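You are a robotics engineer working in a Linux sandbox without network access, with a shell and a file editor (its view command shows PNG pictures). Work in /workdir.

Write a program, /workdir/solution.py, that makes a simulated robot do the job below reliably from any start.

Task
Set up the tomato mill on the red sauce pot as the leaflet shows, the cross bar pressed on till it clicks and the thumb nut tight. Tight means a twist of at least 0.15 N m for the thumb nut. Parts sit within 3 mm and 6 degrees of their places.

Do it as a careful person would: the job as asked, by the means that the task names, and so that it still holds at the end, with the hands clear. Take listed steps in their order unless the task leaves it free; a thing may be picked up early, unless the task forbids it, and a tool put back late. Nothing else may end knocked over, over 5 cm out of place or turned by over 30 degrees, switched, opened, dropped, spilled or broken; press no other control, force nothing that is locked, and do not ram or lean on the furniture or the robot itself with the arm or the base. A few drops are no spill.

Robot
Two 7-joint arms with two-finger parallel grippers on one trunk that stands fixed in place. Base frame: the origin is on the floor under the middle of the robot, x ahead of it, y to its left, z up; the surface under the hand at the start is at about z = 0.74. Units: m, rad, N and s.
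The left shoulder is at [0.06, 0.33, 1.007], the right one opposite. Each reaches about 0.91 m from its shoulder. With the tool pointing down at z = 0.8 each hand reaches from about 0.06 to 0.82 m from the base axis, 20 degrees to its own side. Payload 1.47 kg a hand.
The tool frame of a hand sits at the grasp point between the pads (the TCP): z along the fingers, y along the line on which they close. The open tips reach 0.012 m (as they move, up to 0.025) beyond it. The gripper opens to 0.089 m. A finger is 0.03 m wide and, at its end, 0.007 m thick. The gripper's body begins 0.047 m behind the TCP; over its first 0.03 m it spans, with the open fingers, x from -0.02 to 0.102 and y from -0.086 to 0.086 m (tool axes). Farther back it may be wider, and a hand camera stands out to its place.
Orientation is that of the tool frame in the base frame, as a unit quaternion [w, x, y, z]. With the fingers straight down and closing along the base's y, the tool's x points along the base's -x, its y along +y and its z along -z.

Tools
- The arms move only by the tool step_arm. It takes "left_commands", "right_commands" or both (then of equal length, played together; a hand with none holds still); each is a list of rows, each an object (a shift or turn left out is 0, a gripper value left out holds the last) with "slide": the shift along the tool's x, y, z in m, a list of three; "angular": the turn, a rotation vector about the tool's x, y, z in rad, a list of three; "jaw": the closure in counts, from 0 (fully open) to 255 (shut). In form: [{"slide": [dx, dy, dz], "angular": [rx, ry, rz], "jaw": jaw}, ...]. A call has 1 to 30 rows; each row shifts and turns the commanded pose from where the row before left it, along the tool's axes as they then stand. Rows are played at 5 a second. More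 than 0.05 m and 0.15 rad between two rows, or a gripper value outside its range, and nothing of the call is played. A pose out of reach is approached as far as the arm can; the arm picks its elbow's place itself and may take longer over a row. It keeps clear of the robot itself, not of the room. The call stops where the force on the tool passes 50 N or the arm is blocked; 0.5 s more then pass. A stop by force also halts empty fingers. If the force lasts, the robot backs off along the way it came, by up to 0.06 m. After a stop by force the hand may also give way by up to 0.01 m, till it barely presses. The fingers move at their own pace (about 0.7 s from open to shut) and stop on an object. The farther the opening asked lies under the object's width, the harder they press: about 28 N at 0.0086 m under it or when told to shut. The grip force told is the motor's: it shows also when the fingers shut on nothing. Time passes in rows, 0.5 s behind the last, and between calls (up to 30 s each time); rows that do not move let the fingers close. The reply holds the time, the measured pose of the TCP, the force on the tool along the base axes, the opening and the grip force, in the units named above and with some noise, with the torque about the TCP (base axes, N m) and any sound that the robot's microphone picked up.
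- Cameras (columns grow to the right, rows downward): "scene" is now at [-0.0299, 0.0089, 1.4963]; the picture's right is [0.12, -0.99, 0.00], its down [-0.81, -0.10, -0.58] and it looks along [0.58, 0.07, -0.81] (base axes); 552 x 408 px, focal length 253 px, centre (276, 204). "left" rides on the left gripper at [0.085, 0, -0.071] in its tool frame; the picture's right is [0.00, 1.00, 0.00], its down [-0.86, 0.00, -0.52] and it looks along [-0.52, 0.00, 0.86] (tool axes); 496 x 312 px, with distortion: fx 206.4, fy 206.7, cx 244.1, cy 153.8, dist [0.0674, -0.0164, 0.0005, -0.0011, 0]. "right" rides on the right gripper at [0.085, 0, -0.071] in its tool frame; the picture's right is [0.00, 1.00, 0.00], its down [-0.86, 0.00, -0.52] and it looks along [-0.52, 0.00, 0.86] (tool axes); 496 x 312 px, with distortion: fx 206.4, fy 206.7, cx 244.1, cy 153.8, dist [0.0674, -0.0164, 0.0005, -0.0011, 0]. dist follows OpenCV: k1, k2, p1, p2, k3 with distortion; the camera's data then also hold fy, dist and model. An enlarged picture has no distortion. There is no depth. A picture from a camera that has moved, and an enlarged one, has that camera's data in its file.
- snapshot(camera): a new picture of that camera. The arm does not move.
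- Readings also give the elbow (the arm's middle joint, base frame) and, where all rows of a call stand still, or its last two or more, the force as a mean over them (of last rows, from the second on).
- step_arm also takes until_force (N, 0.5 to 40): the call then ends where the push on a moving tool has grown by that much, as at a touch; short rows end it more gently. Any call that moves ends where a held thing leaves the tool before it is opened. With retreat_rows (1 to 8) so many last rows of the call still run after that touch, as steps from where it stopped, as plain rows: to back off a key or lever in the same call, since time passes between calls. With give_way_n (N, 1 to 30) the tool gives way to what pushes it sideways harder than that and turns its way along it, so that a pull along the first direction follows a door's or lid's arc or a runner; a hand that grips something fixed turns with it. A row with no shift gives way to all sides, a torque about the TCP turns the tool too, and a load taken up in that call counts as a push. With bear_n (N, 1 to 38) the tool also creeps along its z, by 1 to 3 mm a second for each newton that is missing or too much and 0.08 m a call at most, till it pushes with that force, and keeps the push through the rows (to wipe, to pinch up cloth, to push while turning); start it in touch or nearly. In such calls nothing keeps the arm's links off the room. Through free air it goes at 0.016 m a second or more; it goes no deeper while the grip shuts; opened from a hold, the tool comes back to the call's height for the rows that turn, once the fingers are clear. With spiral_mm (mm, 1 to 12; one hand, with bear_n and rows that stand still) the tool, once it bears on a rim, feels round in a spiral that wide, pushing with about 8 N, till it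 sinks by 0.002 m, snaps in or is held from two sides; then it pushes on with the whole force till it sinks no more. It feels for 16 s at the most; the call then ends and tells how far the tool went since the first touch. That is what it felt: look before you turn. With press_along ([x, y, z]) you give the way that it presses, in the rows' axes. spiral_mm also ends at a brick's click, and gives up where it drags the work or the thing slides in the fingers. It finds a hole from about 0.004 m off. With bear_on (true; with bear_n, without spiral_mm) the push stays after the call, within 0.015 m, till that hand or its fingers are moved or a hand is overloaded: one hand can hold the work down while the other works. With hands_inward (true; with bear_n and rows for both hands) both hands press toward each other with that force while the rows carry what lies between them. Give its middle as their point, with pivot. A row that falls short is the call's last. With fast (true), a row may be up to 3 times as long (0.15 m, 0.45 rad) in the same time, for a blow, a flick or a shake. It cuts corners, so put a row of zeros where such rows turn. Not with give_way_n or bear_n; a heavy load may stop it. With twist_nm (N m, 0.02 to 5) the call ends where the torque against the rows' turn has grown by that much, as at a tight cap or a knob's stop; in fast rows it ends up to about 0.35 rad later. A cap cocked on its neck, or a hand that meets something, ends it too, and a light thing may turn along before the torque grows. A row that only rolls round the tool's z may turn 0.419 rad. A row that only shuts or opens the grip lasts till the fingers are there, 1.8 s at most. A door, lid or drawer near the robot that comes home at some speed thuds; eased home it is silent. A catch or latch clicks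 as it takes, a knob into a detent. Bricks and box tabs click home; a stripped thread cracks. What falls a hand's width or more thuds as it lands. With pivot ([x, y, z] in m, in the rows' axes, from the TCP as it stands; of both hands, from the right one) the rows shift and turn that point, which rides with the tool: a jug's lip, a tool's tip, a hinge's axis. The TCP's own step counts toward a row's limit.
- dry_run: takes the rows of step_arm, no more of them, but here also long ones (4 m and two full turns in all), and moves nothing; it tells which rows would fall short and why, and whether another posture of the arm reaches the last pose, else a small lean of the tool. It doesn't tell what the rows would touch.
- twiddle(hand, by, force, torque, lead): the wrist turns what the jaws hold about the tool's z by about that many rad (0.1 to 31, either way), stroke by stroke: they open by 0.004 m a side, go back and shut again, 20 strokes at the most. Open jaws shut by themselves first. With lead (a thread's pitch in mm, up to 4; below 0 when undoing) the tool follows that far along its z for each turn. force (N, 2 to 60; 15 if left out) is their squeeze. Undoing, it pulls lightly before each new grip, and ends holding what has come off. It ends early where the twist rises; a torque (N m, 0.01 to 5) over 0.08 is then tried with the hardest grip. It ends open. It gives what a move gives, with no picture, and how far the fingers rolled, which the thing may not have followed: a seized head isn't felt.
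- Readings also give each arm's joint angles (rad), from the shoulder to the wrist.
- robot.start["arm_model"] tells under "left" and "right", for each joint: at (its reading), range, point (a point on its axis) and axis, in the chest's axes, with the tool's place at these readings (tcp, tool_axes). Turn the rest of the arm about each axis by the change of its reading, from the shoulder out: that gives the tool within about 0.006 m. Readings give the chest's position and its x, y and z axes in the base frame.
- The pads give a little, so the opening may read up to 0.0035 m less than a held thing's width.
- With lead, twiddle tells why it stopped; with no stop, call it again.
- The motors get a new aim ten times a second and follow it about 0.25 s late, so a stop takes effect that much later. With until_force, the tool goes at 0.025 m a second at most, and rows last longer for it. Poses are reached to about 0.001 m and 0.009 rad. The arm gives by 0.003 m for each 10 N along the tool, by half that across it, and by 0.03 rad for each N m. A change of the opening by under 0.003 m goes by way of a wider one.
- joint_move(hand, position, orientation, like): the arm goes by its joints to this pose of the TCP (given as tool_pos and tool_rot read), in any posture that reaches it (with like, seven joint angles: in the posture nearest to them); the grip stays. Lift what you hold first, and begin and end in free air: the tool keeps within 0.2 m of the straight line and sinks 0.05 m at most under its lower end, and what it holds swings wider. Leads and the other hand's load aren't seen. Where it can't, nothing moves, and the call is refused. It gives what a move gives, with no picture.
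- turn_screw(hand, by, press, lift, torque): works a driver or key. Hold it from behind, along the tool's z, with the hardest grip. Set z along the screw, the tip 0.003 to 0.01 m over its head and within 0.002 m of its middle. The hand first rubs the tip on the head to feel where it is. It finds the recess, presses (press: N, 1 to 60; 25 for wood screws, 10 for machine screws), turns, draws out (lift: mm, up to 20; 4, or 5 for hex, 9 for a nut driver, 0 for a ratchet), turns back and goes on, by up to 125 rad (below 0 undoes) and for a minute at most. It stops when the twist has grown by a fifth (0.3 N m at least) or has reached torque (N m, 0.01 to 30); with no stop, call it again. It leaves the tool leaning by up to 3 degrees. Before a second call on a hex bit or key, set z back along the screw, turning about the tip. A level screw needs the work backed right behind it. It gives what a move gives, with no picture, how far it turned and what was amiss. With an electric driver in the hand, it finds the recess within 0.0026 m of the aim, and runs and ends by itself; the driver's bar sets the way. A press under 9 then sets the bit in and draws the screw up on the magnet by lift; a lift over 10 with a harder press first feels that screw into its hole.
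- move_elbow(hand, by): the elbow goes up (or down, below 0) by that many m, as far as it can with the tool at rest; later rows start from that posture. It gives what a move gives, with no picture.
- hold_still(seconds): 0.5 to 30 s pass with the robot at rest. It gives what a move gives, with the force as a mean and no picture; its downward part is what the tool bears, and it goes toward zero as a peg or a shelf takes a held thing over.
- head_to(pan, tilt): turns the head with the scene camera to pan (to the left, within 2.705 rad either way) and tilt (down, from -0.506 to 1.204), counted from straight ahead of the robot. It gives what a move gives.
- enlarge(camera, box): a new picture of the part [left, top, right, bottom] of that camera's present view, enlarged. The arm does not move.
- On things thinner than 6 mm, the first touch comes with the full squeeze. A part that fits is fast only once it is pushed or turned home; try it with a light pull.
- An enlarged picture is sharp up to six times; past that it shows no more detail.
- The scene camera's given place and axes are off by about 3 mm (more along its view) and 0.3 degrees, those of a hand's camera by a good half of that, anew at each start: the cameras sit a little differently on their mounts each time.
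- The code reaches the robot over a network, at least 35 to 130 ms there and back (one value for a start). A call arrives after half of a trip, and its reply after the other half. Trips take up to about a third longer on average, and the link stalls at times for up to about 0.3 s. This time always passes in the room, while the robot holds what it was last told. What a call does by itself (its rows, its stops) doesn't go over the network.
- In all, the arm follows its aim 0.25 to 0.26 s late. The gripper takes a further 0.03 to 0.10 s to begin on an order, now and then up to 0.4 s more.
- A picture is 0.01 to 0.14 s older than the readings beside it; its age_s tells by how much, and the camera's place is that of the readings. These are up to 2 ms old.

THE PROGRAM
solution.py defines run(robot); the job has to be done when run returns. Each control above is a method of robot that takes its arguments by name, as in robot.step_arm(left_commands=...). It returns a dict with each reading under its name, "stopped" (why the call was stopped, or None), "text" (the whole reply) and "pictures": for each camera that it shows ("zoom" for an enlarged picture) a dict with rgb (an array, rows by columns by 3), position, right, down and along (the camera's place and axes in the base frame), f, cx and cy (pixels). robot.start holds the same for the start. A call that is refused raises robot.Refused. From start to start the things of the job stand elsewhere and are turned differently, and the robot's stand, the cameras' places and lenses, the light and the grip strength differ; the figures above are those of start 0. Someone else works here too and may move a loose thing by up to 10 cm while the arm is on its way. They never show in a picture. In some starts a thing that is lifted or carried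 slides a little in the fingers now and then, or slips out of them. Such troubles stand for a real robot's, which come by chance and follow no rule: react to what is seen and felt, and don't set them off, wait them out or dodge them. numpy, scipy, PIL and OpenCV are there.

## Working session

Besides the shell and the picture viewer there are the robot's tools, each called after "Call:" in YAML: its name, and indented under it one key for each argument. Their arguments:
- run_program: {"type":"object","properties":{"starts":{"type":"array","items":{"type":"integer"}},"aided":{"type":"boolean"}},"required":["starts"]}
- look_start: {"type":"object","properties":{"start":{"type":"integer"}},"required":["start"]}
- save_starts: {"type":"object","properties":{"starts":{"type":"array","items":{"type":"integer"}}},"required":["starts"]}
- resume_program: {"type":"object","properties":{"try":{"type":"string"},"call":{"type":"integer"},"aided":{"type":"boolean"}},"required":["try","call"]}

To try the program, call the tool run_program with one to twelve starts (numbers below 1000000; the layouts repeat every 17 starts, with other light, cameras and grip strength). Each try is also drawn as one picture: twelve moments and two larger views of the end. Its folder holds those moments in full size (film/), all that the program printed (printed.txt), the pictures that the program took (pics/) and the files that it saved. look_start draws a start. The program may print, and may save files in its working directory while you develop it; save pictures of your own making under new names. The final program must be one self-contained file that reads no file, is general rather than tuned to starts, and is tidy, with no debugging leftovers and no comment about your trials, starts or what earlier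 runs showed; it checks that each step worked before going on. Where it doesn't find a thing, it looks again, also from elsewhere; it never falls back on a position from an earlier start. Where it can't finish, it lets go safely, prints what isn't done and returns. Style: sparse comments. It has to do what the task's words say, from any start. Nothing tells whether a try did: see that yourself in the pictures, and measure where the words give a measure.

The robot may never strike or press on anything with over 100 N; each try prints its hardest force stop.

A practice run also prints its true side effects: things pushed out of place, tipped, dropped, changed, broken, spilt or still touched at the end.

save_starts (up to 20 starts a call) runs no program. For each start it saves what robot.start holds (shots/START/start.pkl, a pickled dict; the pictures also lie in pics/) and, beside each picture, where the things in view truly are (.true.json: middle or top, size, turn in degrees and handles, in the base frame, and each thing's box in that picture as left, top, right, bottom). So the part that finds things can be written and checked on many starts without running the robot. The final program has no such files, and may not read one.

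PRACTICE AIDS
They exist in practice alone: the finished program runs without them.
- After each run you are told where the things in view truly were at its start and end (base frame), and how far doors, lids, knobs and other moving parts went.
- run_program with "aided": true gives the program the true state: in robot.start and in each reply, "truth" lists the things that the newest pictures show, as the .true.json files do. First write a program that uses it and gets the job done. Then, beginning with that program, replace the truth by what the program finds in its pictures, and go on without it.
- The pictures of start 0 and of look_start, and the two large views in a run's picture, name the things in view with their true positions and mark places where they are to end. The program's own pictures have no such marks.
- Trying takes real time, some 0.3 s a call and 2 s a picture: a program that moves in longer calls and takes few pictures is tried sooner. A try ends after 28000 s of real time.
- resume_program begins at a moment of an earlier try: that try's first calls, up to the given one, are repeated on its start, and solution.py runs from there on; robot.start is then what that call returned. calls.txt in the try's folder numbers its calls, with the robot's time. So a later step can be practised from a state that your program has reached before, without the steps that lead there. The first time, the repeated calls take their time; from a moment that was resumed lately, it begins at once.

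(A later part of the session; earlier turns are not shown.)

```bash
cd /workdir; cat src/60_arm.py src/70_scene.py
```

```text
# ---------------------------------------------------------------- moving an arm

class Arm:
    """One arm with its gripper and camera. aim is the pose last commanded; held is the name of the part it holds."""

    def __init__(self, robot, readings, side):
        self.robot, self.readings, self.side = robot, readings, side
        self.chain, self.mount = Chain(robot.start, side), np.zeros(6)
        self.camera = robot.start["pictures"][side]
        self.aim = self.pose
        self.eye = inv(self.aim) @ View(self.camera).pose
        self.held, self.grasp, self.width = None, None, 0

    def read(self, key):
        return np.array(self.readings[self.side + "_" + key])

    @property
    def pose(self):
        return frame(self.read("tool_pos"), Rotation.from_quat(np.roll(self.read("tool_rot"), -1)).as_matrix())

    @property
    def gap(self):
        return max(float(self.read("finger_gap")), 0.0)

    def call(self, control, **arguments):
        reply = getattr(self.robot, control)(**arguments)
        self.readings.update(reply)
        if reply["stopped"]:
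            self.aim = self.pose
        if self.held and (self.gap < 0.4 * self.width or "left the tool" in str(reply["stopped"])):
            name, self.held = self.held, None
            raise Setback(f"the {name} slipped out of the hand")
        return reply

    def play(self, rows, **guards):
        """Plays rows; tells whether the last of them was reached."""
        for first in range(0, len(rows), 30):
            if self.call("step_arm", **{self.side + "_commands": rows[first:first + 30]}, **guards)["stopped"]:
                return False
        return True

    def slide(self, goal, step=0.02, still=1, **guards):
        """Moves the tool straight to goal; tells whether it got there."""
        way, turn = goal[:3, 3] - self.aim[:3, 3], rotvec(inv(self.aim) @ goal)
        count = int(max(norm(way) / step, norm(turn) / 0.12)) + 1
        rows = [dict(slide=(way @ self.aim[:3, :3] @ rot(turn * i / count) / count).tolist(), angular=(turn / count).tolist())
                for i in range(count)]
        self.aim = goal
        return self.play(rows + [{}] * still, **guards)

    def shift(self, way, **options):
        return self.slide(shifted(self.aim, way), **options)

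    def steer(self, spot):
        """Brings the tool over spot, by its readings."""
        for _ in range(3):
            self.shift(0.8 * (spot - self.pose[:3, 3]) * [1, 1, 0], still=2)
            if norm((spot - self.pose[:3, 3])[:2]) < 0.35 * MM:
                break

    def swing(self, goal, q):
        """Moves to goal by the joints, into the posture q."""
        try:
            quaternion = np.roll(Rotation.from_matrix(goal[:3, :3]).as_quat(), 1)
            self.aim, before = goal, self.aim
            self.call("joint_move", hand=self.side, position=goal[:3, 3].tolist(), orientation=quaternion.tolist(),
                      like=q.tolist())
        except self.robot.Refused:
            self.aim = before
            self.slide(goal, 0.03)
        if norm((self.pose - goal)[:3, 3]) > 0.008 or norm(rotvec(inv(self.pose) @ goal)) > 0.06:
            self.aim = self.pose
            raise Setback(f"the {self.side} arm did not get where it was sent")

    def open(self, gap):
        self.held = None
        if abs(gap - self.gap) > 1.5 * MM or self.read("grasp_force") > 5:
            self.play([dict(jaw=int(np.clip(255 * (1 - gap / OPEN), 0, 255))), {}])

    def shut(self):
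        self.play([dict(jaw=255), {}])

    def photo(self, points, margin):
        """An enlarged view of the points and that much round them."""
        camera, local = self.camera, place(inv(self.pose @ self.eye), points)
        size = np.array(camera["rgb"].shape[1::-1])
        u = (local[:, :2] / np.maximum(local[:, 2:], 0.02)).clip(-1.3, 1.3)
        u = u * (1 + 0.05 * (u * u).sum(1, keepdims=True)) * camera["f"] + [camera["cx"], camera["cy"]]
        border = margin * camera["f"] / max(np.median(local[:, 2]), 0.05)
        low, high = (u.min(0) - border).clip(0, size), (u.max(0) + border).clip(0, size)
        box = size * np.clip(((high - low) / size).max(), 0.17, 1)
        low = ((low + high - box) / 2).clip(0, size - box)
        picture = self.robot.enlarge(camera=self.side, box=[int(n) for n in (*low, *(low + box))])["pictures"]["zoom"]
        return View(picture, self.mount, place(self.pose, finger_faces(self.gap)))

    def load(self):
        """Points of the held part in the tool frame."""
        hull = SHAPES[self.held].hull
        return place(self.grasp, hull[::len(hull) // 400 + 1])

    def outline(self):
        """Points on the arm and its hand, for the other arm to keep off."""
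        balls = self.chain.links(self.read("joint angles")[None])[0]
        directions = unit(grid((-1, 0, 1), (-1, 0, 1), (-1, 0, 1)))
        corners = place(self.pose, hand_corners(self.gap)).reshape(-1, 3)
        return np.vstack([(balls[:, None] + LINK * directions).reshape(-1, 3), corners])

    def choose(self, options, obstacles, count=1, care=0.0):
        """Ranks options of (cost, tool poses, finger gap) by reach and clearance.

        Gives the best of them as (cost, index, joint angles at the first pose).
        """
        if not options:
            return []
        poses = np.array([option[1] for option in options])
        costs, postures = np.full(len(poses), np.inf), np.zeros((len(poses), 7))
        for swivel in SWIVELS if self.side == "right" else SWIVELS[:1]:
            q, good = self.chain.solve(poses.reshape(-1, 4, 4), swivel)
            cost = np.full(len(q), np.inf)
            cost[good] = obstacles.of_links(self.chain.links(q[good])) + 0.5 * ramp(q[good, 3], 0.7, 0.45)
            q = q.reshape(len(poses), -1, 7)
            cost = cost.reshape(len(poses), -1).max(1) + 0.2 * swivel + 100 * (np.ptp(q[..., 6], axis=1) > 2)
            cost += 0.05 * norm(q[:, 0] - self.read("joint angles"))
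            postures[cost < costs], costs = q[cost < costs, 0], np.minimum(cost, costs)
        costs += [option[0] for option in options]
        ranked = []
        for i in np.argsort(costs):
            if costs[i] > (ranked[count - 1][0] if len(ranked) >= count else 50):
                break
            cost = costs[i] + max(obstacles.of_hand(pose, options[i][2], care) for pose in poses[i])
            if cost < 50:
                ranked = sorted(ranked + [(cost, i, postures[i])], key=lambda entry: entry[0])
        return ranked[:count]

    def travel(self, goal, q, obstacles):
        """Goes to goal by the joints, over higher poses where the direct way is not clear."""
        now = self.read("joint angles")

        def raised(T, swivel, height):
            p = np.maximum(T[:3, 3], [0, obstacles.wall + 0.1 + 2 * (height - 0.95), height])
            out = (p - 0.25 * T[:3, 2] - self.chain.shoulder) * [1, 1, 0]
            via = frame(p - unit(out) * max(norm(out) - 0.67 + 0.6 * (p[2] - 0.95), 0), T[:3, :3])
            angles, good = self.chain.solve(via[None], swivel)
            return [(via, angles[0])] if good[0] else []

        def cost(route):
            stops = np.array([now] + [angles for _, angles in route])
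            way = resample(stops, 0.12)[1:-1]
            costs = [obstacles.of_hand(T, self.gap, 0.01) + (obstacles.of_load(place(T, self.load())) if self.held else 0)
                     for T in self.chain.forward(way)[0]] + obstacles.of_links(self.chain.links(way))
            return costs.max(initial=0) + 0.3 * len(route) + 0.1 * norm(np.diff(stops, axis=0)).sum()

        best = [(goal, q)]
        least = cost(best) if norm(q - now) > 0.12 else 0
        for height in (0.95, 1.0, 1.06):
            if least > 1.5:
                first, last = raised(self.aim, now[2], height), raised(goal, q[2], height)
                for route in (first, last, first + last):
                    price = cost(route + [(goal, q)])
                    if price < least:
                        least, best = price, route + [(goal, q)]
        for stop in best:
            self.swing(*stop)


# ---------------------------------------------------------------- knowing where things are

SEEN = 0.25
PARKED = dict(left=frame([0.30, 0.42, 1.28], pointing(0.2)), right=frame([0.30, -0.31, 1.30], pointing(0.1)))


def likely_poses(name, T):
    """The poses to try for a part that was seen only roughly at T."""
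    middle = place(T, SHAPES[name].centre) * [1, 1, 0]
    step = min(0.003 / SHAPES[name].radius, 0.1)
    turns = [rot(a * Z) @ T[:3, :3] for a in ([0] if name in ("disc", "nut", "spring") else spread(5 * step, step))]
    if name in ("pot", "paddle", "spring", "nut"):
        turns += postures(name, False)
    return [shifted(resting(name, R), middle) for R in turns]


class Scene:
    """The poses of the things, and the ways to look at them."""

    def __init__(self, robot):
        self.robot, self.readings = robot, dict(robot.start)
        self.left, self.right = Arm(robot, self.readings, "left"), Arm(robot, self.readings, "right")
        self.things, self.fitted = {}, []
        self.table, self.wall, self.fixtures, self.backdrop = None, None, np.array([[1.1, 0, 1.0]]), []

    def obstacles(self, without=None, beside=None):
        clouds = [place(T, SHAPES[name].hull) for name, T in self.things.items() if name != without]
        return Obstacles(self.wall, np.vstack([self.fixtures] + clouds + ([beside.outline()] if beside else [])))

    def neighbours(self, name, T):
        """The things that may hide some of a part at T."""
        middle = place(T, SHAPES[name].centre)
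        shapes = [(SHAPES[other], pose) for other, pose in self.things.items() if other != name]
        return [(shape, pose) for shape, pose in shapes
                if norm(place(pose, shape.centre) - middle) < shape.radius + SHAPES[name].radius + 0.02]

    def park(self, arm):
        goal = PARKED[arm.side]
        if norm((arm.pose - goal)[:3, 3]) < 0.01:
            return
        q = arm.chain.solve(goal[None], 0)[0][0]
        if self.wall is not None:
            return arm.travel(goal, q, self.obstacles())
        if arm.aim[1, 3] < -0.3:
            arm.shift([0, -0.29 - arm.aim[1, 3], 0.05], step=0.04)
        arm.swing(goal, q)

    def use(self, arm):
        self.park(self.left if arm is self.right else self.right)

    def overview(self, camera, whole, low, high, width):
        """That part of the camera's picture, put together from enlarged tiles."""
        size = np.array(whole["rgb"].shape[1::-1])
        low, high, tile = np.maximum(low, 0), np.minimum(high, size), width * size / size[0]
        corners = grid(*(np.linspace(a, b - t, int(np.ceil((b - a) / t))) for a, b, t in zip(low, high, tile)))
        tiles = [self.robot.enlarge(camera=camera, box=[int(n) for n in (*c, *(c + tile))])["pictures"]["zoom"] for c in corners]
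        return stitch(whole, tiles)

    def from_head(self):
        self.park(self.left)
        self.park(self.right)
        self.robot.head_to(pan=0.0, tilt=0.93)
        whole = self.robot.snapshot(camera="scene")["pictures"]["scene"]
        u = View(whole).project(grid((0.25, 0.9), (-0.68, 0.55), (TABLE, TABLE + 0.12)))
        return Overview(View(self.overview("scene", whole, u.min(0), u.max(0), 0.6 * whole["f"])))

    def from_hand(self, arm, spot):
        self.station(arm, spot, 0.36, [])
        size = np.array(arm.camera["rgb"].shape[1::-1])
        whole = self.robot.enlarge(camera=arm.side, box=[0, 0, *size.tolist()])["pictures"]["zoom"]
        picture = self.overview(arm.side, whole, size * [0.1, 0], size * [0.9, 0.85], 0.45 * size[0])
        return Overview(View(picture, arm.mount, place(arm.pose, finger_faces(arm.gap))))

    def survey(self):
        """Finds the table, the wall, what stands at the back, and roughly all the parts."""
        overview = self.from_head()
        self.table, leaflet = overview.table(), overview.leaflet()
        self.wall = self.table[1] - 0.013
        if leaflet is not None:
            sheet = resample(np.array([leaflet[:2], leaflet[:1:-1]]), 0.01)
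            self.fixtures = resample(sheet.swapaxes(0, 1), 0.01).reshape(-1, 3)
            self.backdrop.append(leaflet[None])
            overview.claim(leaflet[None])
        for name in overview.SPOTS:
            found = overview.search(name, self.table, [(SHAPES[other], T) for other, T in self.things.items()])
            if found:
                self.things[name] = found[0][1]
                if name not in ("board", "bar"):
                    overview.claim(place(found[0][1], SHAPES[name].faces))
            if name == "bowl":
                cans = overview.cans(self.table)
                self.fixtures = np.vstack([self.fixtures, cans.reshape(-1, 3)])
                self.backdrop.append(np.hstack([cans + 0.015 * Y, cans - 0.015 * Y]))
                overview.claim(self.backdrop[-1])

    def sightings(self, overview, name):
        """Up to three different places where the part may be, the likeliest first."""
        others = [(SHAPES[other], T) for other, T in self.things.items() if other != name]
        for polygons in self.backdrop:
            overview.claim(polygons)
        for other, T in self.things.items():
            if other not in (name, "board", "bar"):
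                overview.claim(place(T, SHAPES[other].faces))
        found = overview.search(name, self.table, others) + overview.search(name, self.table, others, unusual=True)
        found, places = sorted(found, key=lambda entry: -entry[0]), []
        for score, T in found:
            middle = place(T, SHAPES[name].centre)
            fresh = all(norm(middle - place(P, SHAPES[name].centre)) > 0.02 or abs(lean(P) - lean(T)) > 1 for P in places)
            if fresh and score > max(0.15, 0.6 * found[0][0]):
                places.append(T)
        return places[:3]

    def guesses(self, arm, name):
        """Where to look for a part: where it last was, then wherever wide views from the head or the hand suggest."""
        if name in self.things:
            yield self.things[name]
        self.things.pop(name, None)
        yield from self.sightings(self.from_head(), name)
        sides = (0.35, 0.1) if arm is self.left else (self.wall + 0.2, self.wall + 0.45)
        for y, x in product(sides, (0.7, 0.42)):
            self.things.pop(name, None)
            yield from self.sightings(self.from_hand(arm, np.array([x, y, TABLE])), name)
        self.things.pop(name, None)

    def station(self, arm, spot, distance, earlier):
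        """Brings the hand's camera to look at spot from that far, and from another side than in the earlier views."""
        obstacles, options = self.obstacles(arm.held), []
        outward = bearing(spot - arm.chain.shoulder)
        leans = [np.eye(3)] + [rot(tilt * DEG * np.cross(heading(outward + side), Z))
                               for tilt in (20, 40) for side in (0, -0.7, 0.7, np.pi)] + [rot(np.cross(heading(outward), Z))]
        for R, yaw, farther in product(leans, around(12), (0, 0.05)):
            R = R @ pointing(yaw)
            ray = R @ rot(-26 * DEG * Y) @ Z
            P = frame(spot - (distance + farther) * ray - R @ arm.eye[:3, 3], R)
            alike = sum(ramp(np.arccos(np.clip(ray @ unit(spot - view.pose[:3, 3]), -1, 1)), 0.65, 0.1)
                        + 0.3 * max(R[:, 1] @ view.pose[:3, 0], 0) for view in earlier)
            blocked = obstacles.tree.query(spot - np.arange(0.04, distance, 0.01)[:, None] * ray)[0].min() < 0.008
            options.append((1.5 * alike + blocked + 6 * farther + 2 * (1 + ray[2]), [P], arm.gap))
        ranked = arm.choose(options, obstacles, care=0.02)
        if not ranked:
            raise Setback("no place from which to look")
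        arm.travel(options[ranked[0][1]][1][0], ranked[0][2], obstacles)

    def photograph(self, arm, names, count, margin):
        """Views of each of the parts from several sides."""
        shape, views = SHAPES[names[0]], {name: [] for name in names}
        spot = place(self.things[names[0]], shape.centre)
        if names[0] in self.fitted or names[0] == "pot":
            spot = self.things[names[0]][:3, 3] * [1, 1, 0] + (TABLE + (0.15 if self.fitted else 0.08)) * Z
        for _ in range(count):
            self.station(arm, spot, 0.18 + 0.6 * shape.radius, views[names[0]])
            for name in names:
                views[name].append(arm.photo(place(self.things[name], SHAPES[name].hull), margin))
        return views

    def match(self, arm, name, views, starts, shifts, step):
        """Takes the best match in the views for the part's pose, if all of them bear it out."""
        shape, others = SHAPES[name], self.neighbours(name, starts[0])
        if arm.held:
            others = []
        doubt = [0.01, 0.01, 0.003, 0.04, 0.04, 0.3] if name in self.fitted else None
        fits = [fit(views, shape, T, doubt or settled(name, T), others, reaches=(5, 3, 1.5, 0.8))
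                for T in scan(views, shape, starts, shifts, step)]
        T = max(fits, key=lambda pose: agreement(views, shape, pose, others).sum())
        calibrating = not arm.mount.any()
        if calibrating:
            T = fit(views, shape, T, settled(name, T), others, calibrate=True, reaches=(4, 3, 2, 1.5, 1, 0.8))
        shares = agreement(views, shape, T, others)
        if shares.mean() < SEEN or shares.min() < 0.5 * SEEN:
            arm.mount *= not calibrating
            raise Setback(f"the {name} is not where it was expected")
        self.things[name] = T

    def locate(self, arm, name):
        """Finds a part that lies about; gives the close views of it."""
        self.use(arm)
        shifts = grid(spread(0.021, 0.003), spread(0.021, 0.003), [0] if name in ("pot", "bowl") else [0, 0.004, 0.008, 0.012])
        for guess in self.guesses(arm, name):
            self.things[name] = guess
            try:
                views = self.photograph(arm, [name], 2 if arm.mount.any() else 4, 0.028)[name]
                self.match(arm, name, views, likely_poses(name, guess), shifts, 0.003)
                return views
            except Setback as setback:
                print(f"{setback}: looking further")
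        raise Setback(f"the {name} is nowhere to be seen")

    def inspect(self, arm, *names):
        """Measures parts whose places are nearly known."""
        self.use(arm)
        views = self.photograph(arm, names, 2 if arm.mount.any() else 4, 0.012)
        shifts = grid(spread(0.006, 0.002), spread(0.006, 0.002), spread(0.006, 0.003))
        for name in names:
            self.match(arm, name, views[name], [self.things[name]], shifts, 0.002)

    def look_in_hand(self, arm):
        """Measures how the held part sits between the fingers."""
        shape, tool = SHAPES[arm.held], arm.pose
        believed, pinch = tool @ arm.grasp, frame((TIP - 0.008) * Z)
        views, others = [arm.photo(place(believed, shape.hull), 0.012)], self.neighbours(arm.held, believed)
        about = dict(others=others, axes=tool[:3, :3], pivot=(inv(arm.grasp) @ pinch)[:3, 3])
        sag = 0.05 if arm.held == "bowl" else 0.01
        best = fit(views, shape, believed, [0.7 * MM, 0.4 * MM, 0.7 * MM, sag, 0.04, sag], **about)
        share = agreement(views, shape, best, others)[0]
        step = min(0.002 / shape.radius, 0.08)
        starts = [tool @ pinch @ spin(a, Y) @ inv(pinch) @ inv(tool) @ best for a in spread(0.25, step)]
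        shifts = grid(spread(0.012, 0.0015), [0], spread(0.012, 0.0015)) @ tool[:3, :3].T
        for T in scan(views, shape, starts, shifts, 0.0015, 3):
            T = fit(views, shape, T, [3 * MM, 0.4 * MM, 3 * MM, sag, 0.1, sag], **about)
            rival = agreement(views, shape, T, others)[0] - 0.04
            if rival > share:
                best, share = T, rival
        if share < 0.8 * SEEN:
            raise Setback(f"the {arm.held} does not sit well in the hand")
        arm.grasp = inv(tool) @ best
```

```bash
cd /workdir; cat src/80_job.py src/90_run.py
```

```text
# ---------------------------------------------------------------- the job

ORDER = ("bowl", "disc", "paddle", "spring", "bar", "crank", "nut")
REACH = 0.67
TWIST = 0.25

# For each part: what it sits on, and in how many ways round. Then, in mm: its height over that thing's foot;
# how far over its seat it arrives, and is lined up; how far short of its seat it may be let go; its play.
SEATS = dict(bowl=("pot", 2, 64, 65, 15, 6, 3), disc=("bowl", 12, 4, 105, 10, 4, 2), paddle=("disc", 12, 3, 95, 24, 5, 1),
             spring=("paddle", 12, 46, 100, 79, 30, 1), bar=("bowl", 2, 84, 68, 48, 2, 0.6),
             crank=("paddle", 4, 95, 50, 30, 4, 0.6), nut=("paddle", 12, 113, 35, 12, 3, 0.6))


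class Job(Scene):
    def seats(self, name):
        """The poses in which the part belongs on what has been set up so far."""
        base, ways, height = SEATS[name][:3]
        T = self.things[base]
        p = place(T, height * MM * Z)
        if base == "paddle":
            p[:2] = place(T, 0.11 * Z)[:2]
        yaws = bearing(T[:, 0]) + around(ways) + (TURN / 4 if name == "bar" else 0)
        if name == "bowl":
            yaws = [yaws[np.argmax(heading(yaws) @ [-1, 0.5, 0])]]
        drops = (0, 0.02) if name == "spring" else (0,)
        return [frame(p + drop * Z, rot(yaw * Z)) for drop in drops for yaw in yaws]

    def rests(self, arm, name):
        """Upright poses for the part on a free and handy spot of the table."""
        obstacles, hull = self.obstacles(name), SHAPES[name].hull
        spots = grid(np.arange(self.table[0] + 0.08, 0.7, 0.03), np.arange(self.wall + 0.17, self.table[2] - 0.13, 0.03), [TABLE])
        out = norm((spots - arm.chain.shoulder)[:, :2])
        costs = (ramp(obstacles.room(spots, TABLE + 0.03), 0.14, 0.04) + ramp(abs(out - 0.45), 0.1, 0.25)
                 + 0.5 * norm((spots - self.things[name][:3, 3])[:, :2]))
        ranked = []
        for yaw in np.pi + spread(1.2, 0.4) if name == "bowl" else around(8):
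            points = spots[:, None] + hull[::len(hull) // 60] @ rot(yaw * Z).T
            free = np.minimum(obstacles.room(points), points[..., 0] - self.table[0]).min(1)
            cost = costs + 2 * ramp(free, 0.04, 0.01)
            ranked.append((cost.min(), frame(spots[cost.argmin()], rot(yaw * Z))))
        return [T for cost, T in ranked if cost < min(entry[0] for entry in ranked) + 0.7]

    def setting(self, arm, grasp, width, goals, rise, obstacles):
        """The goal at which a part held like that is best set down: (cost, goal, joint angles over it), or None."""
        drops = [goal[2, 3] - goals[0][2, 3] for goal in goals]
        options = [(50 * drop, [shifted(goal, h * Z) @ inv(grasp) for h in (rise - drop, 0)], width + 0.01)
                   for goal, drop in zip(goals, drops)]
        return next(((cost, goals[i], q) for cost, i, q in arm.choose(options, obstacles)), None)

    def plan(self, arm, name, T, goals, rise, makeshift=False):
        """A grip that serves both to pick the part up at T and to set it down, or None."""
        obstacles, options, details = self.obstacles(name), [], []
        for alias in aliases(name, T):
            for (cost, P, width), (extra, play) in product(grips(name, alias, makeshift), ((0, 0.014), (0.7, 0.007))):
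                options.append((cost + extra, [P @ frame(-0.07 * Z), P, shifted(P, 0.03 * Z)], width + play))
                details.append((alias, inv(P) @ alias, width, width + play))
        best, least = None, np.inf
        for cost, i, q in arm.choose(options, obstacles, 40):
            alias, grasp, width, gap = details[i]
            if cost < least - 0.5 and hand_gaps(np.eye(4), gap, place(grasp, SHAPES[name].hull)).min() > 0.5 * MM:
                setting = self.setting(arm, grasp, width, goals, rise, obstacles)
                if setting and cost + setting[0] < least:
                    best, least = (*details[i], q), cost + setting[0]
        return best

    def grasp(self, arm, name, views, T, grasp, width, gap, q):
        """Closes the hand on the part at T, after a last look that it is still there."""
        shape, others = SHAPES[name], self.neighbours(name, T)
        self.things[name] = T
        arm.open(gap)
        arm.travel(T @ inv(grasp) @ frame(-0.07 * Z), q, self.obstacles())
        views = views + [arm.photo(place(T, shape.hull), 0.008)]
        T = fit(views, shape, T, settled(name, T), others, reaches=(2, 1, 0.8))
        shares = agreement(views, shape, T, others)
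        if shares[-1] < 0.45 * shares[:-1].mean():
            raise Setback(f"the {name} has been moved")
        goal = T @ inv(grasp)
        arm.slide(goal @ frame(-0.07 * Z), still=0)
        arm.slide(goal, step=0.005, until_force=5)
        if norm((arm.pose - goal)[:3, 3]) > 0.003:
            raise Setback(f"the hand met something on its way to the {name}")
        grasp = inv(arm.pose) @ T
        grasp[1, 3] -= (inv(arm.pose) @ goal)[1, 3]
        arm.shut()
        if not 0.6 * width < arm.gap < width + 0.004:
            raise Setback(f"the hand did not get hold of the {name}")
        self.things[name] = T
        arm.held, arm.grasp, arm.width = name, grasp, width

    def lift(self, arm):
        if not arm.shift(0.03 * Z, step=0.006):
            raise Setback(f"the {arm.held} is stuck")

    def release(self, arm, rise):
        self.things[arm.held] = arm.pose @ arm.grasp
        arm.open(arm.width + 0.012)
        arm.shift(rise * Z, step=0.012)

    def set_aside(self, arm):
        """Stands the held part on a free spot of the table."""
        name, obstacles = arm.held, self.obstacles(arm.held)
        setting = self.setting(arm, arm.grasp, arm.width, self.rests(arm, name), 0.06, obstacles)
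        if not setting:
            raise Setback(f"there is no free spot for the {name}")
        _, rest, q = setting
        arm.travel(shifted(rest, 0.06 * Z) @ inv(arm.grasp), q, obstacles)
        if arm.shift(-0.045 * Z, step=0.005, until_force=5):
            arm.shift(-0.016 * Z, step=0.0015, until_force=4)
        self.release(arm, 0.07)

    def rake(self, arm, name):
        """Draws a part that cannot be gripped where it lies out into the open, with the finger tips."""
        T, obstacles, rests = self.things[name], self.obstacles(name), self.rests(arm, name)
        hull, middle = place(T, SHAPES[name].hull), place(T, SHAPES[name].centre) * [1, 1, 0]
        level, gap = hull[:, 2].min() + 0.0025, min(0.3 * SHAPES[name].radius, 0.03)
        options, moves = [], []
        for length, angle in product((0.035, 0.06), around(24)):
            way = heading(angle)
            if way @ (rests[0][:3, 3] - T[:3, 3]) < 0 or obstacles.gaps(hull[::10] + length * way + 0.005 * Z).min() < 0.004:
                continue
            met = hull[abs((hull - middle) @ np.cross(Z, way)) < gap / 2 + 0.01]
            for tilt, flip in product(np.array([20, 30, 45]) * DEG, around(2)):
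                behind = ((met - middle) @ way - (met[:, 2] - level).clip(0) * np.tan(tilt)).min() - 0.0025
                P = frame(middle + behind * way + level * Z, pointing(angle + np.pi, tilt)) @ frame([PAD, 0, -TIP]) @ spin(flip)
                options.append((tilt + 10 * length, [shifted(P, 0.06 * Z), P, shifted(P, (length + 0.003) * way)], gap))
                moves.append(length * way)
        for _, i, q in arm.choose(options, obstacles, 6):
            if self.plan(arm, name, shifted(T, moves[i]), rests, 0.06, True):
                above, first, last = options[i][1]
                arm.open(gap)
                arm.travel(above, q, self.obstacles())
                if not arm.slide(first, step=0.005, until_force=4):
                    raise Setback(f"the fingers did not get behind the {name}")
                arm.slide(last, step=0.004, until_force=12)
                self.things[name] = shifted(T, moves[i])
                arm.shift(0.05 * Z)
                return
        raise Setback(f"the {name} lies where the hand cannot get at it")

    def fetch(self, arm, name):
        """Picks the part up in a grip fit for its seat; first moves it to where that can be had, if need be."""
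        for _ in range(4):
            views = self.locate(arm, name)
            direct = self.plan(arm, name, self.things[name], self.seats(name), SEATS[name][3] * MM)
            grip = direct or self.plan(arm, name, self.things[name], self.rests(arm, name), 0.06, True)
            if not grip:
                self.rake(arm, name)
                continue
            self.grasp(arm, name, views, *grip)
            self.lift(arm)
            if direct:
                return self.look_in_hand(arm)
            self.set_aside(arm)
        raise Setback(f"no good grip was found on the {name}")

    def insert(self, arm, goal, slack, play):
        """Lowers the tool to goal in small steps; where the part catches, tries the likeliest spots beside."""
        spots = grid(spread(5 * play, play / 2), spread(5 * play, play / 2), [0])
        likely = (1 + (norm(spots) / (2 * play)) ** 2) ** -2.0
        chance, ledge, target, catches = likely, np.inf, goal[:3, 3], 0
        arm.steer(target)
        free = arm.read("mean force")
        while catches < 24:
            push, height = arm.read("wrist_force") - free, arm.pose[2, 3] - goal[2, 3]
            pressing = push[2] > 2.5 + abs(free[2])
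            if height < slack and (pressing or arm.aim[2, 3] < goal[2, 3] - 1.4 * MM):
                return
            if pressing:
                here = arm.pose[:3, 3] * [1, 1, 0]
                if height < ledge - 0.003:
                    chance, ledge, centre = likely, height, here
                chance = chance * (1 - 0.9 * np.exp(-0.5 * (norm(spots + centre - here) / play) ** 2))
                catches += 1
                arm.shift((arm.pose[2, 3] + 0.002 - arm.aim[2, 3]) * Z, still=0)
                arm.steer(centre + spots[chance.argmax()])
            else:
                drop = np.clip(arm.aim[2, 3] - goal[2, 3] + 1.5 * MM, 0.5 * MM, 2.5 * MM)
                arm.shift(give(push) - drop * Z, still=0)
        raise Setback(f"the {arm.held} does not go into its place")

    def click(self, arm, goal):
        """Presses the bar onto the pins, giving way to them, until it is heard to snap on."""
        free, twist = arm.read("wrist_force"), arm.read("wrist_torque")[2]
        arm.slide(shifted(goal, (arm.aim[2, 3] - goal[2, 3]) * Z), still=0)
        for _ in range(30):
            push, turn = arm.read("wrist_force") - free, arm.read("wrist_torque")[2] - twist
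            P = shifted(arm.aim, give(push) - 1.2 * MM * (push[2] < 11) * Z)
            arm.slide(frame(P[:3, 3], rot(0.045 * turn * (abs(turn) > 0.05) * Z) @ P[:3, :3]), still=1)
            if "snap" in self.readings["text"] or "click" in self.readings["text"]:
                return
        raise Setback("the bar did not click on")

    def check_base(self, arm, name):
        """Makes sure that what the held part goes onto has stayed where it was."""
        base = "pot" if name == "bowl" else "bowl"
        shape, T = SHAPES[base], self.things[base]
        views, held = [arm.photo(place(T, shape.hull), 0.01)], [(SHAPES[name], arm.pose @ arm.grasp)]
        seen = fit(views, shape, T, [1.5 * MM, 1.5 * MM, 0.5 * MM, 0.005, 0.005, 0.01], held)
        if agreement(views, shape, seen, held)[0] < 0.6 * SEEN:
            raise Setback(f"the {base} has been moved")

    def put_on(self, arm, name):
        rise, entry, slack, play = np.array(SEATS[name][3:]) * MM
        self.things.pop(name)
        obstacles = self.obstacles()
        setting = self.setting(arm, arm.grasp, arm.width, self.seats(name), rise, obstacles)
        if not setting:
            raise Setback(f"the {name} cannot be brought to its place as it is held")
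        _, seat, q = setting
        first = seat
        if name == "bar":
            first = frame(place(self.things["paddle"], 0.095 * Z) - 0.004 * Z, seat[:3, :3])

        def tool(height):
            return shifted(first, (seat[2, 3] + height - first[2, 3]) * Z) @ inv(arm.grasp)

        arm.travel(tool(rise), q, obstacles)
        self.check_base(arm, name)
        self.look_in_hand(arm)
        arm.slide(tool(rise), still=0)
        if not arm.slide(tool(entry), step=0.005, until_force=5):
            arm.shift(0.005 * Z)
        self.look_in_hand(arm)
        arm.slide(tool(entry), still=0)
        self.insert(arm, first @ inv(arm.grasp), slack, play)
        if name == "bar":
            self.click(arm, seat @ inv(arm.grasp))
        self.release(arm, tool(rise)[2, 3] - arm.aim[2, 3])
        self.things[name] = seat

    def misfit(self, name):
        """How far a part is off the axis of its seat, above the seat, and leaning."""
        T, seat = self.things[name], self.seats(name)[0]
        return norm((T - seat)[:2, 3]), T[2, 3] - seat[2, 3], lean(T)

    def verify(self, arm, name):
        self.fitted.append(name)
        try:
            self.inspect(arm, name, *dict(bowl=["pot"], disc=["bowl"], paddle=[], spring=["paddle", "bowl"],
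                                          bar=["paddle"], crank=["paddle"], nut=[])[name])
            off, high, leaning = self.misfit(name)
            if off > 0.005 or high > 0.004 or leaning > (12 if name in ("crank", "spring", "nut") else 4) * DEG:
                raise Setback(f"the {name} does not sit in its place")
        except Setback:
            self.fitted.pop()
            raise

    def bring_pot(self):
        """Draws the pot nearer if the right hand could not work over it."""
        arm = self.left
        for _ in range(3):
            views = self.locate(arm, "pot")
            T, obstacles = self.things["pot"], self.obstacles("pot")
            if norm((T[:3, 3] - self.right.chain.shoulder)[:2]) < REACH:
                return
            moves = grid(spread(0.24, 0.01), spread(0.24, 0.01), [0])
            out = norm((T[:3, 3] + moves - self.right.chain.shoulder)[:, :2])
            moves = moves[(out < REACH - 0.008) & (out > REACH - 0.03)]
            hull = place(T, SHAPES["pot"].hull[::12])
            free = np.min([obstacles.room(hull + share * moves[:, None]).min(1) for share in (0.33, 0.67, 1)], axis=0)
            move = moves[np.argmin(norm(moves) + 0.1 * ramp(free, 0.03, 0.005) + (free < 0.005))]
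            found = [(cost + 3 * abs(P[:3, 0] @ unit(move)), P, width) for cost, P, width in grips("pot", T)]
            options = [(cost, [P @ frame(-0.07 * Z), P, shifted(P, move)], width + 0.016) for cost, P, width in found]
            ranked = arm.choose(options, obstacles)
            if not ranked:
                break
            _, i, q = ranked[0]
            self.grasp(arm, "pot", views, T, inv(found[i][1]) @ T, found[i][2], options[i][2], q)
            arm.shift(move, step=0.005, until_force=20)
            self.release(arm, 0.06)
        raise Setback("the pot is out of reach")

    def install(self, name):
        arm = self.left if name == "bowl" else self.right
        if name == "bowl":
            if not arm.mount.any():
                self.locate(arm, "bowl")
            self.bring_pot()
        self.fetch(arm, name)
        self.put_on(arm, name)
        self.verify(arm, name)
        if name == "bowl":
            self.inspect(self.right, "bowl", "pot")

    def over_nut(self, centre):
        """Brings the open right hand down round the nut."""
        arm, obstacles = self.right, self.obstacles("nut")
        spot = centre * [1, 1, 0] + (self.things["nut"][2, 3] + TIP + 0.0045) * Z
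        outward = bearing(spot - arm.chain.shoulder)
        options = [(abs(a), [frame(spot + h * Z, pointing(outward + a)) for h in (0.035, 0)], 0.04) for a in spread(1.5, 0.5)]
        ranked = arm.choose(options, obstacles)
        if not ranked:
            raise Setback("the nut is out of reach")
        above, down = options[ranked[0][1]][1]
        arm.open(0.04)
        arm.travel(above, ranked[0][2], self.obstacles())
        if not arm.slide(down, step=0.005, until_force=5):
            raise Setback("the hand met something on its way to the nut")

    def block_crank(self):
        """Holds the shut left fingers in the knob's way, so that the paddle cannot turn with the nut."""
        arm, obstacles = self.left, self.obstacles(beside=self.right)
        centre = place(self.things["paddle"], 0.129 * Z)
        options = []
        for angle, tilt in product(around(24), (85, 70)):
            P = frame(centre + 0.07 * heading(angle), pointing(angle + np.pi, tilt * DEG)) @ frame(-TIP * Z)
            options.append((abs(wrap(angle - 2.1)) + (tilt < 80), [P @ frame(-0.06 * Z), P], 0))
        ranked = arm.choose(options, obstacles)
        if not ranked:
            raise Setback("the left hand cannot get at the crank")
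        before, post = options[ranked[0][1]][1]
        arm.shut()
        arm.travel(before, ranked[0][2], obstacles)
        if not arm.slide(post, step=0.005, until_force=4):
            raise Setback("the left hand met something on its way to the crank")
        return before

    def tighten(self):
        self.use(self.right)
        self.over_nut(self.things["nut"][:3, 3])
        before, tight = self.block_crank(), False
        for _ in range(6):
            reply = self.right.call("twiddle", hand="right", by=12, lead=1, torque=TWIST)
            self.right.aim = self.right.pose
            tight = "torque asked for" in str(reply["stopped"])
            if tight:
                break
        self.right.open(0.04)
        self.right.shift(0.04 * Z)
        knob = bearing((before - self.things["paddle"])[:3, 3]) + 0.27
        self.left.slide(before, step=0.01)
        turn = spin(knob - bearing(self.things["crank"][:, 0]))
        self.things["paddle"] = self.things["paddle"] @ turn
        self.things["crank"] = frame(place(self.things["paddle"], 0.095 * Z), rot(knob * Z))
        self.things["nut"] = frame(place(self.things["paddle"], 0.107 * Z))
        self.inspect(self.right, "crank", "nut")
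        if not tight or self.things["nut"][2, 3] - self.things["crank"][2, 3] > 0.0145 or lean(self.things["crank"]) > 4 * DEG:
            raise Setback("the nut is not tight")

    def centre(self):
        """Sees that the mill stands in the middle of the pot; if not, moves it there by the nut."""
        arm = self.right
        for _ in range(4):
            self.inspect(arm, "bowl", "pot", "nut")
            miss = (self.things["pot"] - self.things["bowl"])[:3, 3] * [1, 1, 0]
            if norm(miss) < 1.6 * MM:
                return
            self.over_nut(self.things["nut"][:3, 3])
            arm.shut()
            arm.shift(miss + 0.6 * MM * unit(miss), step=0.001)
            arm.open(0.04)
            arm.shift(0.04 * Z)
            for name in self.fitted:
                self.things[name] = shifted(self.things[name], miss)
        raise Setback("the mill does not stay in the middle of the pot")

    def back_off(self):
        """Frees both hands and takes them clear of the work."""
        for arm in (self.right, self.left):
            if arm.held == "pot" or not arm.held and arm.read("grasp_force") > 5 and arm.gap > 0.002:
                arm.open(arm.gap + 0.012)
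            if arm.pose[2, 3] < 1.0:
                arm.aim = arm.pose
                sideways = arm.pose[2, 2] > -0.4 and not arm.held
                arm.shift(-0.06 * arm.pose[:3, 2] if sideways else np.clip(0.985 - arm.pose[2, 3], 0.02, 0.13) * Z, step=0.008)
            if arm.held:
                self.things[arm.held] = arm.pose @ arm.grasp
                self.set_aside(arm)

    def persist(self, step, *arguments):
        """Does a step, starting it afresh after each setback."""
        for tries_left in range(4, -1, -1):
            try:
                return step(*arguments)
            except Setback as setback:
                print(f"setback: {setback}")
                try:
                    self.back_off()
                except Setback as further:
                    print(f"setback: {further}")
                if not tries_left:
                    raise


def give(push):
    """The sideways shift that takes a push off the tool."""
    return 0.15 * MM * push * [1, 1, 0] * (norm(push[:2]) > 1.3)


def run(robot):
    job = Job(robot)
    steps = [("look over the table", job.survey)] + [(f"fit the {name}", job.install, name) for name in ORDER]
    steps += [("tighten the nut", job.tighten), ("centre the mill", job.centre)]
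    try:
        while steps:
            job.persist(*steps[0][1:])
            steps.pop(0)
        job.park(job.right)
        print("The mill is set up.")
    except Setback:
        print("Not done:", ", ".join(step[0] for step in steps))
```

```bash
cd /workdir; cat dev/lib.py dev/tail.py dev/mk.sh dev/fake.py dev/t_plan.py dev/rep.py; ls runs | tail -8; ls runs/025_start50
```

```text
import glob,pickle,sys,json,time,os
for _f in sorted(glob.glob('/workdir/src/[1-8]*.py')): exec(compile(open(_f).read(),_f,'exec'))
np.set_printoptions(precision=4,suppress=True,linewidth=160)
def from_truth(t):
    n=t['name'].split()[-1]; y=t['yaw']*DEG; c=np.array(t['centre'],float); c[2]=t['foot_top_z'][0]
    if n=='bowl': y+=TURN/4; c-=0.054*heading(y)
    if n=='crank': c-=0.041*heading(y)
    return frame(c,rot(y*Z))
def tdict(tr): return {t['name'].split()[-1]:t for t in (tr.values() if isinstance(tr,dict) else tr)}
def overlay(v,items,sc=2,others=(),gamma=0.75,crop=False,label=None):
    im=cv2.resize(v.rgb[...,::-1],None,fx=sc,fy=sc,interpolation=cv2.INTER_CUBIC); im=(255*(im/255.)**gamma).astype(np.uint8); us=[]
    for sh,T in items:
        p,a=v.edges(sh,T,others)
        if not len(p): continue
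        u=(v.project(place(T,p))+.5)*sc-.5; us.append(u)
        for x in np.round(u).astype(int): cv2.circle(im,tuple(x),0 if sc<1.9 else 1,(0,255,0),-1)
    if crop and us:
        u=np.vstack(us); lo=np.maximum(u.min(0)-25,0).astype(int); hi=(u.max(0)+25).astype(int); im=im[lo[1]:hi[1],lo[0]:hi[0]].copy()
    if label: cv2.putText(im,label,(3,13),0,0.45,(0,255,255),1)
    return im
def sheet(ims,cols,out='/tmp/a.png'):
    H=max(i.shape[0] for i in ims);W=max(i.shape[1] for i in ims)
    ims=[cv2.copyMakeBorder(i,0,H-i.shape[0]+2,0,W-i.shape[1]+2,0) for i in ims]
    while len(ims)%cols: ims.append(np.zeros_like(ims[0]))
    cv2.imwrite(out,np.vstack([np.hstack(ims[i:i+cols]) for i in range(0,len(ims),cols)]))
def survey_data(k): return pickle.load(open(glob.glob('/workdir/runs/00[89]_start%d/survey.pkl'%(k+17))[0],'rb'))
def tcp(o,h='right'):
    q=o[h+'_tool_rot']; return frame(o[h+'_tool_pos'],Rotation.from_quat([*q[1:],q[0]]).as_matrix())
def show(T): return '%s yaw %.1f lean %.1f'%(np.round(T[:3,3]*1000,1),bearing(T[:,0])/DEG,lean(T)/DEG)
def tune(make,theta,steps,groups,rounds=4):
    """groups: [views,T,doubt,calibrate]"""
    def val(th):
        S=make(**th); return sum(agreement(g[0],S,g[1]).sum() for g in groups)/sum(len(g[0]) for g in groups)
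    for r in range(rounds):
        S=make(**theta)
        for g in groups: g[1]=fit(g[0],S,g[1],g[2],calibrate=g[3],reaches=(2,1,.7))
        for k in steps:
            d=np.array([-3,-2,-1,0,1,2,3])*steps[k]*(1 if r<2 else .5); v=[val({**theta,k:theta[k]+x}) for x in d]
            v=np.convolve(np.pad(v,1,'edge'),[.2,.6,.2],'valid'); theta[k]=round(float(theta[k]+d[np.argmax(v)]),2)
        print(round(val(theta),4),theta,flush=True)
    return make(**theta)
def logged(r): return pickle.load(open('/workdir/runs/'+r+'/log.pkl','rb'))


# ================= dev logging
import pickle, time, traceback, builtins, os
_LOG = open('log.txt', 'w'); _TR = {}; _REC = []; _J = []
def _w(*a):
    _LOG.write(('%.0f ' % _J[0].readings['t'] if _J else '') + ' '.join(str(x) for x in a) + '\n'); _LOG.flush()
def print(*a):
    _w('>>>', *a)
    if str(a[0]).startswith(('Not done', 'The mill')): builtins.print(str(a)[:40])
def _show(T): return '(%.1f,%.1f,%.1f) y%.1f l%.1f' % (*(T[:3, 3] * 1000), bearing(T[:, 0]) / DEG, lean(T) / DEG)
def _err(name, T):
    t = _TR.get(name)
    if not t: return ''
    y = t['yaw'] * DEG; c = np.array(t['centre'], float); m = place(T, SHAPES[name].centre)
    if name == 'bowl': y += TURN / 4; c -= 0.054 * heading(y); m = place(T, 0.04 * Z)
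    if name == 'crank': c -= 0.041 * heading(y); m = place(T, 0.02 * Z)
    dy = wrap(bearing(T[:, 0]) - y, np.pi if name in ('pot', 'bar') else TURN) / DEG if name in ('pot', 'bowl', 'paddle', 'bar', 'crank') else 0
    return 'ERR(%.1f,%.1f,%.1f) dy%.1f tilt%d' % (*(m - c)[:2] * 1000, (place(T, SHAPES[name].hull)[:, 2].min() - t['foot_top_z'][0]) * 1000, dy, t['tilt'])
class _Proxy:
    def __init__(s, r): s._r = r; s.start = r.start; s.Refused = r.Refused; s.n = 0
    def __getattr__(s, k):
        f = getattr(s._r, k)
        def g(**kw):
            s.n += 1
            try: o = f(**kw)
            except s.Refused as e: _w('REFUSED', k, str(e)[:200]); raise
            for t in o.get('truth', []) if o.get('pictures') else []: _TR[t['name'].split()[-1]] = t
            extra = [l[:150] for l in o['text'].split('\n') if not l.startswith(('t:', 'left', 'right', 'chest', 'head', 'taken', 'stops so', 'zoom', 'scene', 'truth'))]
            if k not in ('enlarge', 'snapshot'):
                h = kw.get('hand') or ('left' if 'left_commands' in kw else 'right')
                _LOG.write('    #%d %s %s t%.1f p%s F%s M%s gap %.1f q3 %.2f %s\n' % (s.n, k, h[0], o['t'], np.round(np.array(o[h + '_tool_pos']) * 1000, 1).tolist(), o[h + '_wrist_force'], o[h + '_wrist_torque'], o[h + '_finger_gap'] * 1000, o[h + '_joint angles'][2], extra or ''))
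                if _J and _J[0].wall is not None and k in ('step_arm', 'joint_move'):
                    a = getattr(_J[0], h); c = a.chain.links(np.array([o[h + '_joint angles']]))[0][:, 1].min() - LINK - _J[0].wall
                    if c < 0.008: _w('NEARWALL %.1f' % (c * 1000))
                    if k == 'joint_move' and abs(np.array(o[h + '_joint angles']) - kw['like']).max() > 0.15: _w('POSTURE', np.round(kw['like'], 2), o[h + '_joint angles'])
            return o
        return g
def _vd(v): return dict(png=cv2.imencode('.png', v.rgb)[1], f=v.f, middle=v.middle, nominal=v.nominal, mount=v.mount.copy(), fingers=v.fingers)
def _rec(kind, **k):
    _REC.append(dict(kind=kind, t=_J[0].readings['t'], truth=dict(_TR), **k)); pickle.dump(_REC[-1], open('rec.pkl', 'ab'))
def _wrap(cls, name, after=None, before=None):
    f = getattr(cls, name)
    def g(self, *a, **k):
        t = time.process_time(); ctx = before(self, *a, **k) if before else None
        try: r = f(self, *a, **k)
        except Setback as e:
            if after: after(self, e, ctx, time.process_time() - t, *a, **k)
            raise
        if after: after(self, r, ctx, time.process_time() - t, *a, **k)
        return r
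    setattr(cls, name, g)
_AG = []; _agreement = agreement
def agreement(views, shape, T, others=()):
    r = _agreement(views, shape, T, others); _AG.append((r, T, views)); del _AG[:-8]; return r
def _after_match(s, r, ctx, dt, arm, name, views, starts, shifts, step):
    sh, T, _ = _AG[-1]
    _w('MATCH#%d' % len(_REC), name, 'FAIL' if isinstance(r, Setback) else 'ok', np.round(sh, 2), _show(T), _err(name, T), 'cpu%.0f' % dt, np.round(arm.mount * 1000, 1) if len(views) > 2 else '')
    _rec('match', name=name, views=[_vd(v) for v in views], guess=ctx.get(name), T=T, things=ctx, fitted=list(s.fitted), nstarts=len(starts))
_wrap(Scene, 'match', _after_match, lambda s, *a: dict(s.things))
def _after_hand(s, r, ctx, dt, arm):
    name, G = ctx; T = arm.pose @ arm.grasp; d = arm.grasp @ inv(G); pv = (TIP - 0.008) * Z
    _w('HAND#%d' % len(_REC), name, 'FAIL' if isinstance(r, Setback) else 'ok', [round(float(a[0][0]), 2) for a in _AG[-4:]], 'd', np.round((place(d, pv) - pv) * 1000, 1), np.round(rotvec(d) / DEG, 1), _show(T), _err(name, T), 'cpu%.0f' % dt)
    _rec('hand', name=name, views=[_vd(v) for v in _AG[-1][2]], guess=arm.pose @ G, T=T, tool=arm.pose, things=dict(s.things))
_wrap(Scene, 'look_in_hand', _after_hand, lambda s, arm: (arm.held, arm.grasp.copy()))
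def _after_last(label):
    def f(s, r, ctx, dt, arm, name, *a):
        sh, T, views = _AG[-1]; nm = name if label == 'GRASP' else 'pot' if name == 'bowl' else 'bowl'
        _w(label + '#%d' % len(_REC), nm, r or 'ok', np.round(sh, 2), _show(T), _err(nm, T), 'gap %.1f' % (arm.gap * 1000))
        _rec(label, name=nm, views=[_vd(views[-1])], T=T, tool=arm.pose, things=dict(s.things))
    return f
_wrap(Job, 'grasp', _after_last('GRASP')); _wrap(Job, 'check_base', _after_last('BASE'))
def _after_plan(s, r, ctx, dt, arm, name, T, goals, rise, makeshift=False):
    if r: P = r[0] @ inv(r[1]); _w('PLAN', name, 'makeshift' * makeshift, 'tilt %.0f pitch %.0f yaw %.0f gap %.0f q' % (np.arccos(-P[2, 2]) / DEG, np.arccos(np.clip(-r[1][2, 2], -1, 1)) / DEG, bearing(P[:, 0]) / DEG, r[3] * 1000), np.round(r[4], 2), 'cpu%.0f' % dt)
    else: _w('PLAN', name, 'makeshift' * makeshift, 'NONE cpu%.0f' % dt)
_wrap(Job, 'plan', _after_plan)
_wrap(Scene, 'survey', lambda s, r, c, dt: _w('SURVEY', np.round(s.table, 3), 'cpu%.0f' % dt, *['\n      %s %s %s' % (n, _show(T), _err(n, T)) for n, T in s.things.items()]))
_wrap(Scene, 'sightings', lambda s, r, c, dt, o, n: (_w('SIGHT#%d' % len(_REC), n, [_show(T) + _err(n, T) for T in r], 'cpu%.0f' % dt), _rec('sight', name=n, views=[_vd(o.view)], things=dict(s.things), table=s.table, backdrop=s.backdrop, T=r[0] if r else np.eye(4))))
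for _n in ('install', 'put_on', 'insert', 'click', 'set_aside', 'rake', 'bring_pot', 'tighten', 'centre', 'back_off'):
    _wrap(Job, _n, None, lambda s, *a, _n=_n: _w('--', _n, *[x for x in a if isinstance(x, str)], 'call', s.robot.n))
_wrap(Job, 'persist', None, lambda s, step, *a: pickle.dump(dict(n=s.robot.n, step=(step.__name__, *a), mounts=(s.left.mount, s.right.mount), **{k: getattr(s, k) for k in ('things', 'fitted', 'table', 'wall', 'fixtures', 'backdrop')}), open('state.pkl', 'ab')))
_init = Scene.__init__
def _init2(s, robot): _init(s, robot); _J.append(s)
Scene.__init__ = _init2
_run = run
def run(robot):
    try: _run(_Proxy(robot))
    except Exception: _w(traceback.format_exc()); builtins.print(traceback.format_exc()[-700:])
    _w('END cpu %.0f' % time.process_time(), *['\n      %s %s' % (n, {k: t[k] for k in ('centre', 'yaw', 'tilt', 'foot_top_z')}) for n, t in _TR.items()])
#!/bin/bash
cd /workdir; cat src/*.py > solution.py; [ "$1" = clean ] || cat dev/tail.py >> solution.py; python3 -m py_compile solution.py && wc -l solution.py
exec(open('/workdir/dev/lib.py').read())
class FR:
    class Refused(Exception): pass
def fake(arm):
    def swing(goal,q):
        arm.aim=goal; arm.readings[arm.side+'_joint angles']=q; setp(goal); arm.n+=1
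    def setp(goal):
        arm.readings[arm.side+'_tool_pos']=goal[:3,3]; arm.readings[arm.side+'_tool_rot']=np.roll(Rotation.from_matrix(goal[:3,:3]).as_quat(),1)
    def slide(goal,*a,**k):
        arm.aim=goal; setp(goal); arm.readings[arm.side+'_joint angles']=arm.chain.solve(goal[None],arm.read('joint angles')[2])[0][0]; return True
    arm.n=0; arm.swing=swing; arm.slide=slide; arm.play=lambda *a,**k: True
def setup(k):
    s=survey_data(k); v=View(stitch(s['full'],s['tiles'])); o=Overview(v); TR=tdict(s['truth']); c=o.leaflet(); tb=o.table()
    things,cn=pickle.load(open('/tmp/things%d.pkl'%k,'rb'))
    for n in TR:
        if n in things and TR[n]['tilt']<1: things[n]=from_truth(TR[n])
        elif n=='spring': things[n]=shifted(resting(n,rot((TR[n]['yaw']*DEG)*Z)@rot(X*TURN/4)),np.array(TR[n]['centre'])*[1,1,0])
    r=FR(); r.start=pickle.load(open('/workdir/shots/%d/start.pkl'%k,'rb')); j=Job(r); fake(j.left); fake(j.right)
    j.park(j.left); j.park(j.right)
    j.table=tb; j.wall=tb[1]-0.013; j.things=things
    j.fixtures=np.vstack([resample(resample(np.array([c[:2],c[:1:-1]]),0.01).swapaxes(0,1),0.01).reshape(-1,3),cn.reshape(-1,3)])
    j.locate=lambda *a: []
    def grasp(arm,name,views,T,G,w,gap,q): arm.swing(T@inv(G),q); arm.held,arm.grasp,arm.width=name,G,w
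    j.grasp=grasp
    return j
exec(open('/workdir/dev/fake.py').read())
for k in map(int,sys.argv[1:]):
    j=setup(k); things=j.things; grasp=j.grasp
    p0=things['pot'][:3,3].copy(); j.bring_pot()
    out='L%d pot %s'%(k,np.round((j.things['pot'][:3,3]-p0)[:2]*1000))
    for n in ORDER:
        t=time.time(); arm=j.left if n=='bowl' else j.right; out+=' | '+n[:3]
        try:
            for it in range(4):
                g=j.plan(arm,n,j.things[n],j.seats(n),SEATS[n][3]*MM)
                if g: break
                R=j.rests(arm,n); g=j.plan(arm,n,j.things[n],R,0.06,True)
                if g: P=g[0]@inv(g[1]); grasp(arm,n,0,*g); j.set_aside(arm); out+=' relay(t%.0f->%s)'%(np.arccos(-P[2,2])/DEG,np.round(j.things[n][:2,3],2))
                else: j.rake(arm,n); out+=' rake'
            P=g[0]@inv(g[1]); st=j.setting(arm,g[1],g[2],j.seats(n),SEATS[n][3]*MM,j.obstacles(n)); Q=st[1]@inv(g[1])
            out+=' t%.0f/%.0f c%.1f'%(np.arccos(-P[2,2])/DEG,np.arccos(np.clip(-Q[2,2],-1,1))/DEG,st[0]); j.things[n]=st[1]; j.fitted.append(n)
        except Setback as e: out+=' '+str(e); j.things[n]=j.seats(n)[0]
        if time.time()-t>4: out+=' (%.0fs)'%(time.time()-t)
    try: j.over_nut(j.things['nut'][:3,3]); b=j.block_crank(); out+=' | post %.0f q7 %.1f'%(bearing((b-j.things['nut'])[:3,3])/DEG,j.right.read('joint angles')[6])
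    except Setback as e: out+=' '+str(e)
    print(out,flush=True)
import re
def rep(path,name,body):
    s=open(path).read()
    m=re.search(r'^( *)(def|class) %s\b'%name,s,re.M); ind=m.group(1)
    e=re.search(r'\n\n+(?=%s)'%('|'.join(' '*k+r'\S' for k in range(0,len(ind)+1,4))+r'|\Z'),s[m.start():])
    open(path,'w').write(s[:m.start()]+body.strip('\n')+s[m.start()+e.start():])
def sub(path,a,b):
    s=open(path).read(); assert s.count(a)==1,(s.count(a),a); open(path,'w').write(s.replace(a,b))
020_start17
021_start29
022_start29
023_start17
024_start34
025_start36
025_start50
025_start51
calls.txt
film
film.png
log.txt
pics
printed.txt
rec.pkl
solution.py
state.pkl
```

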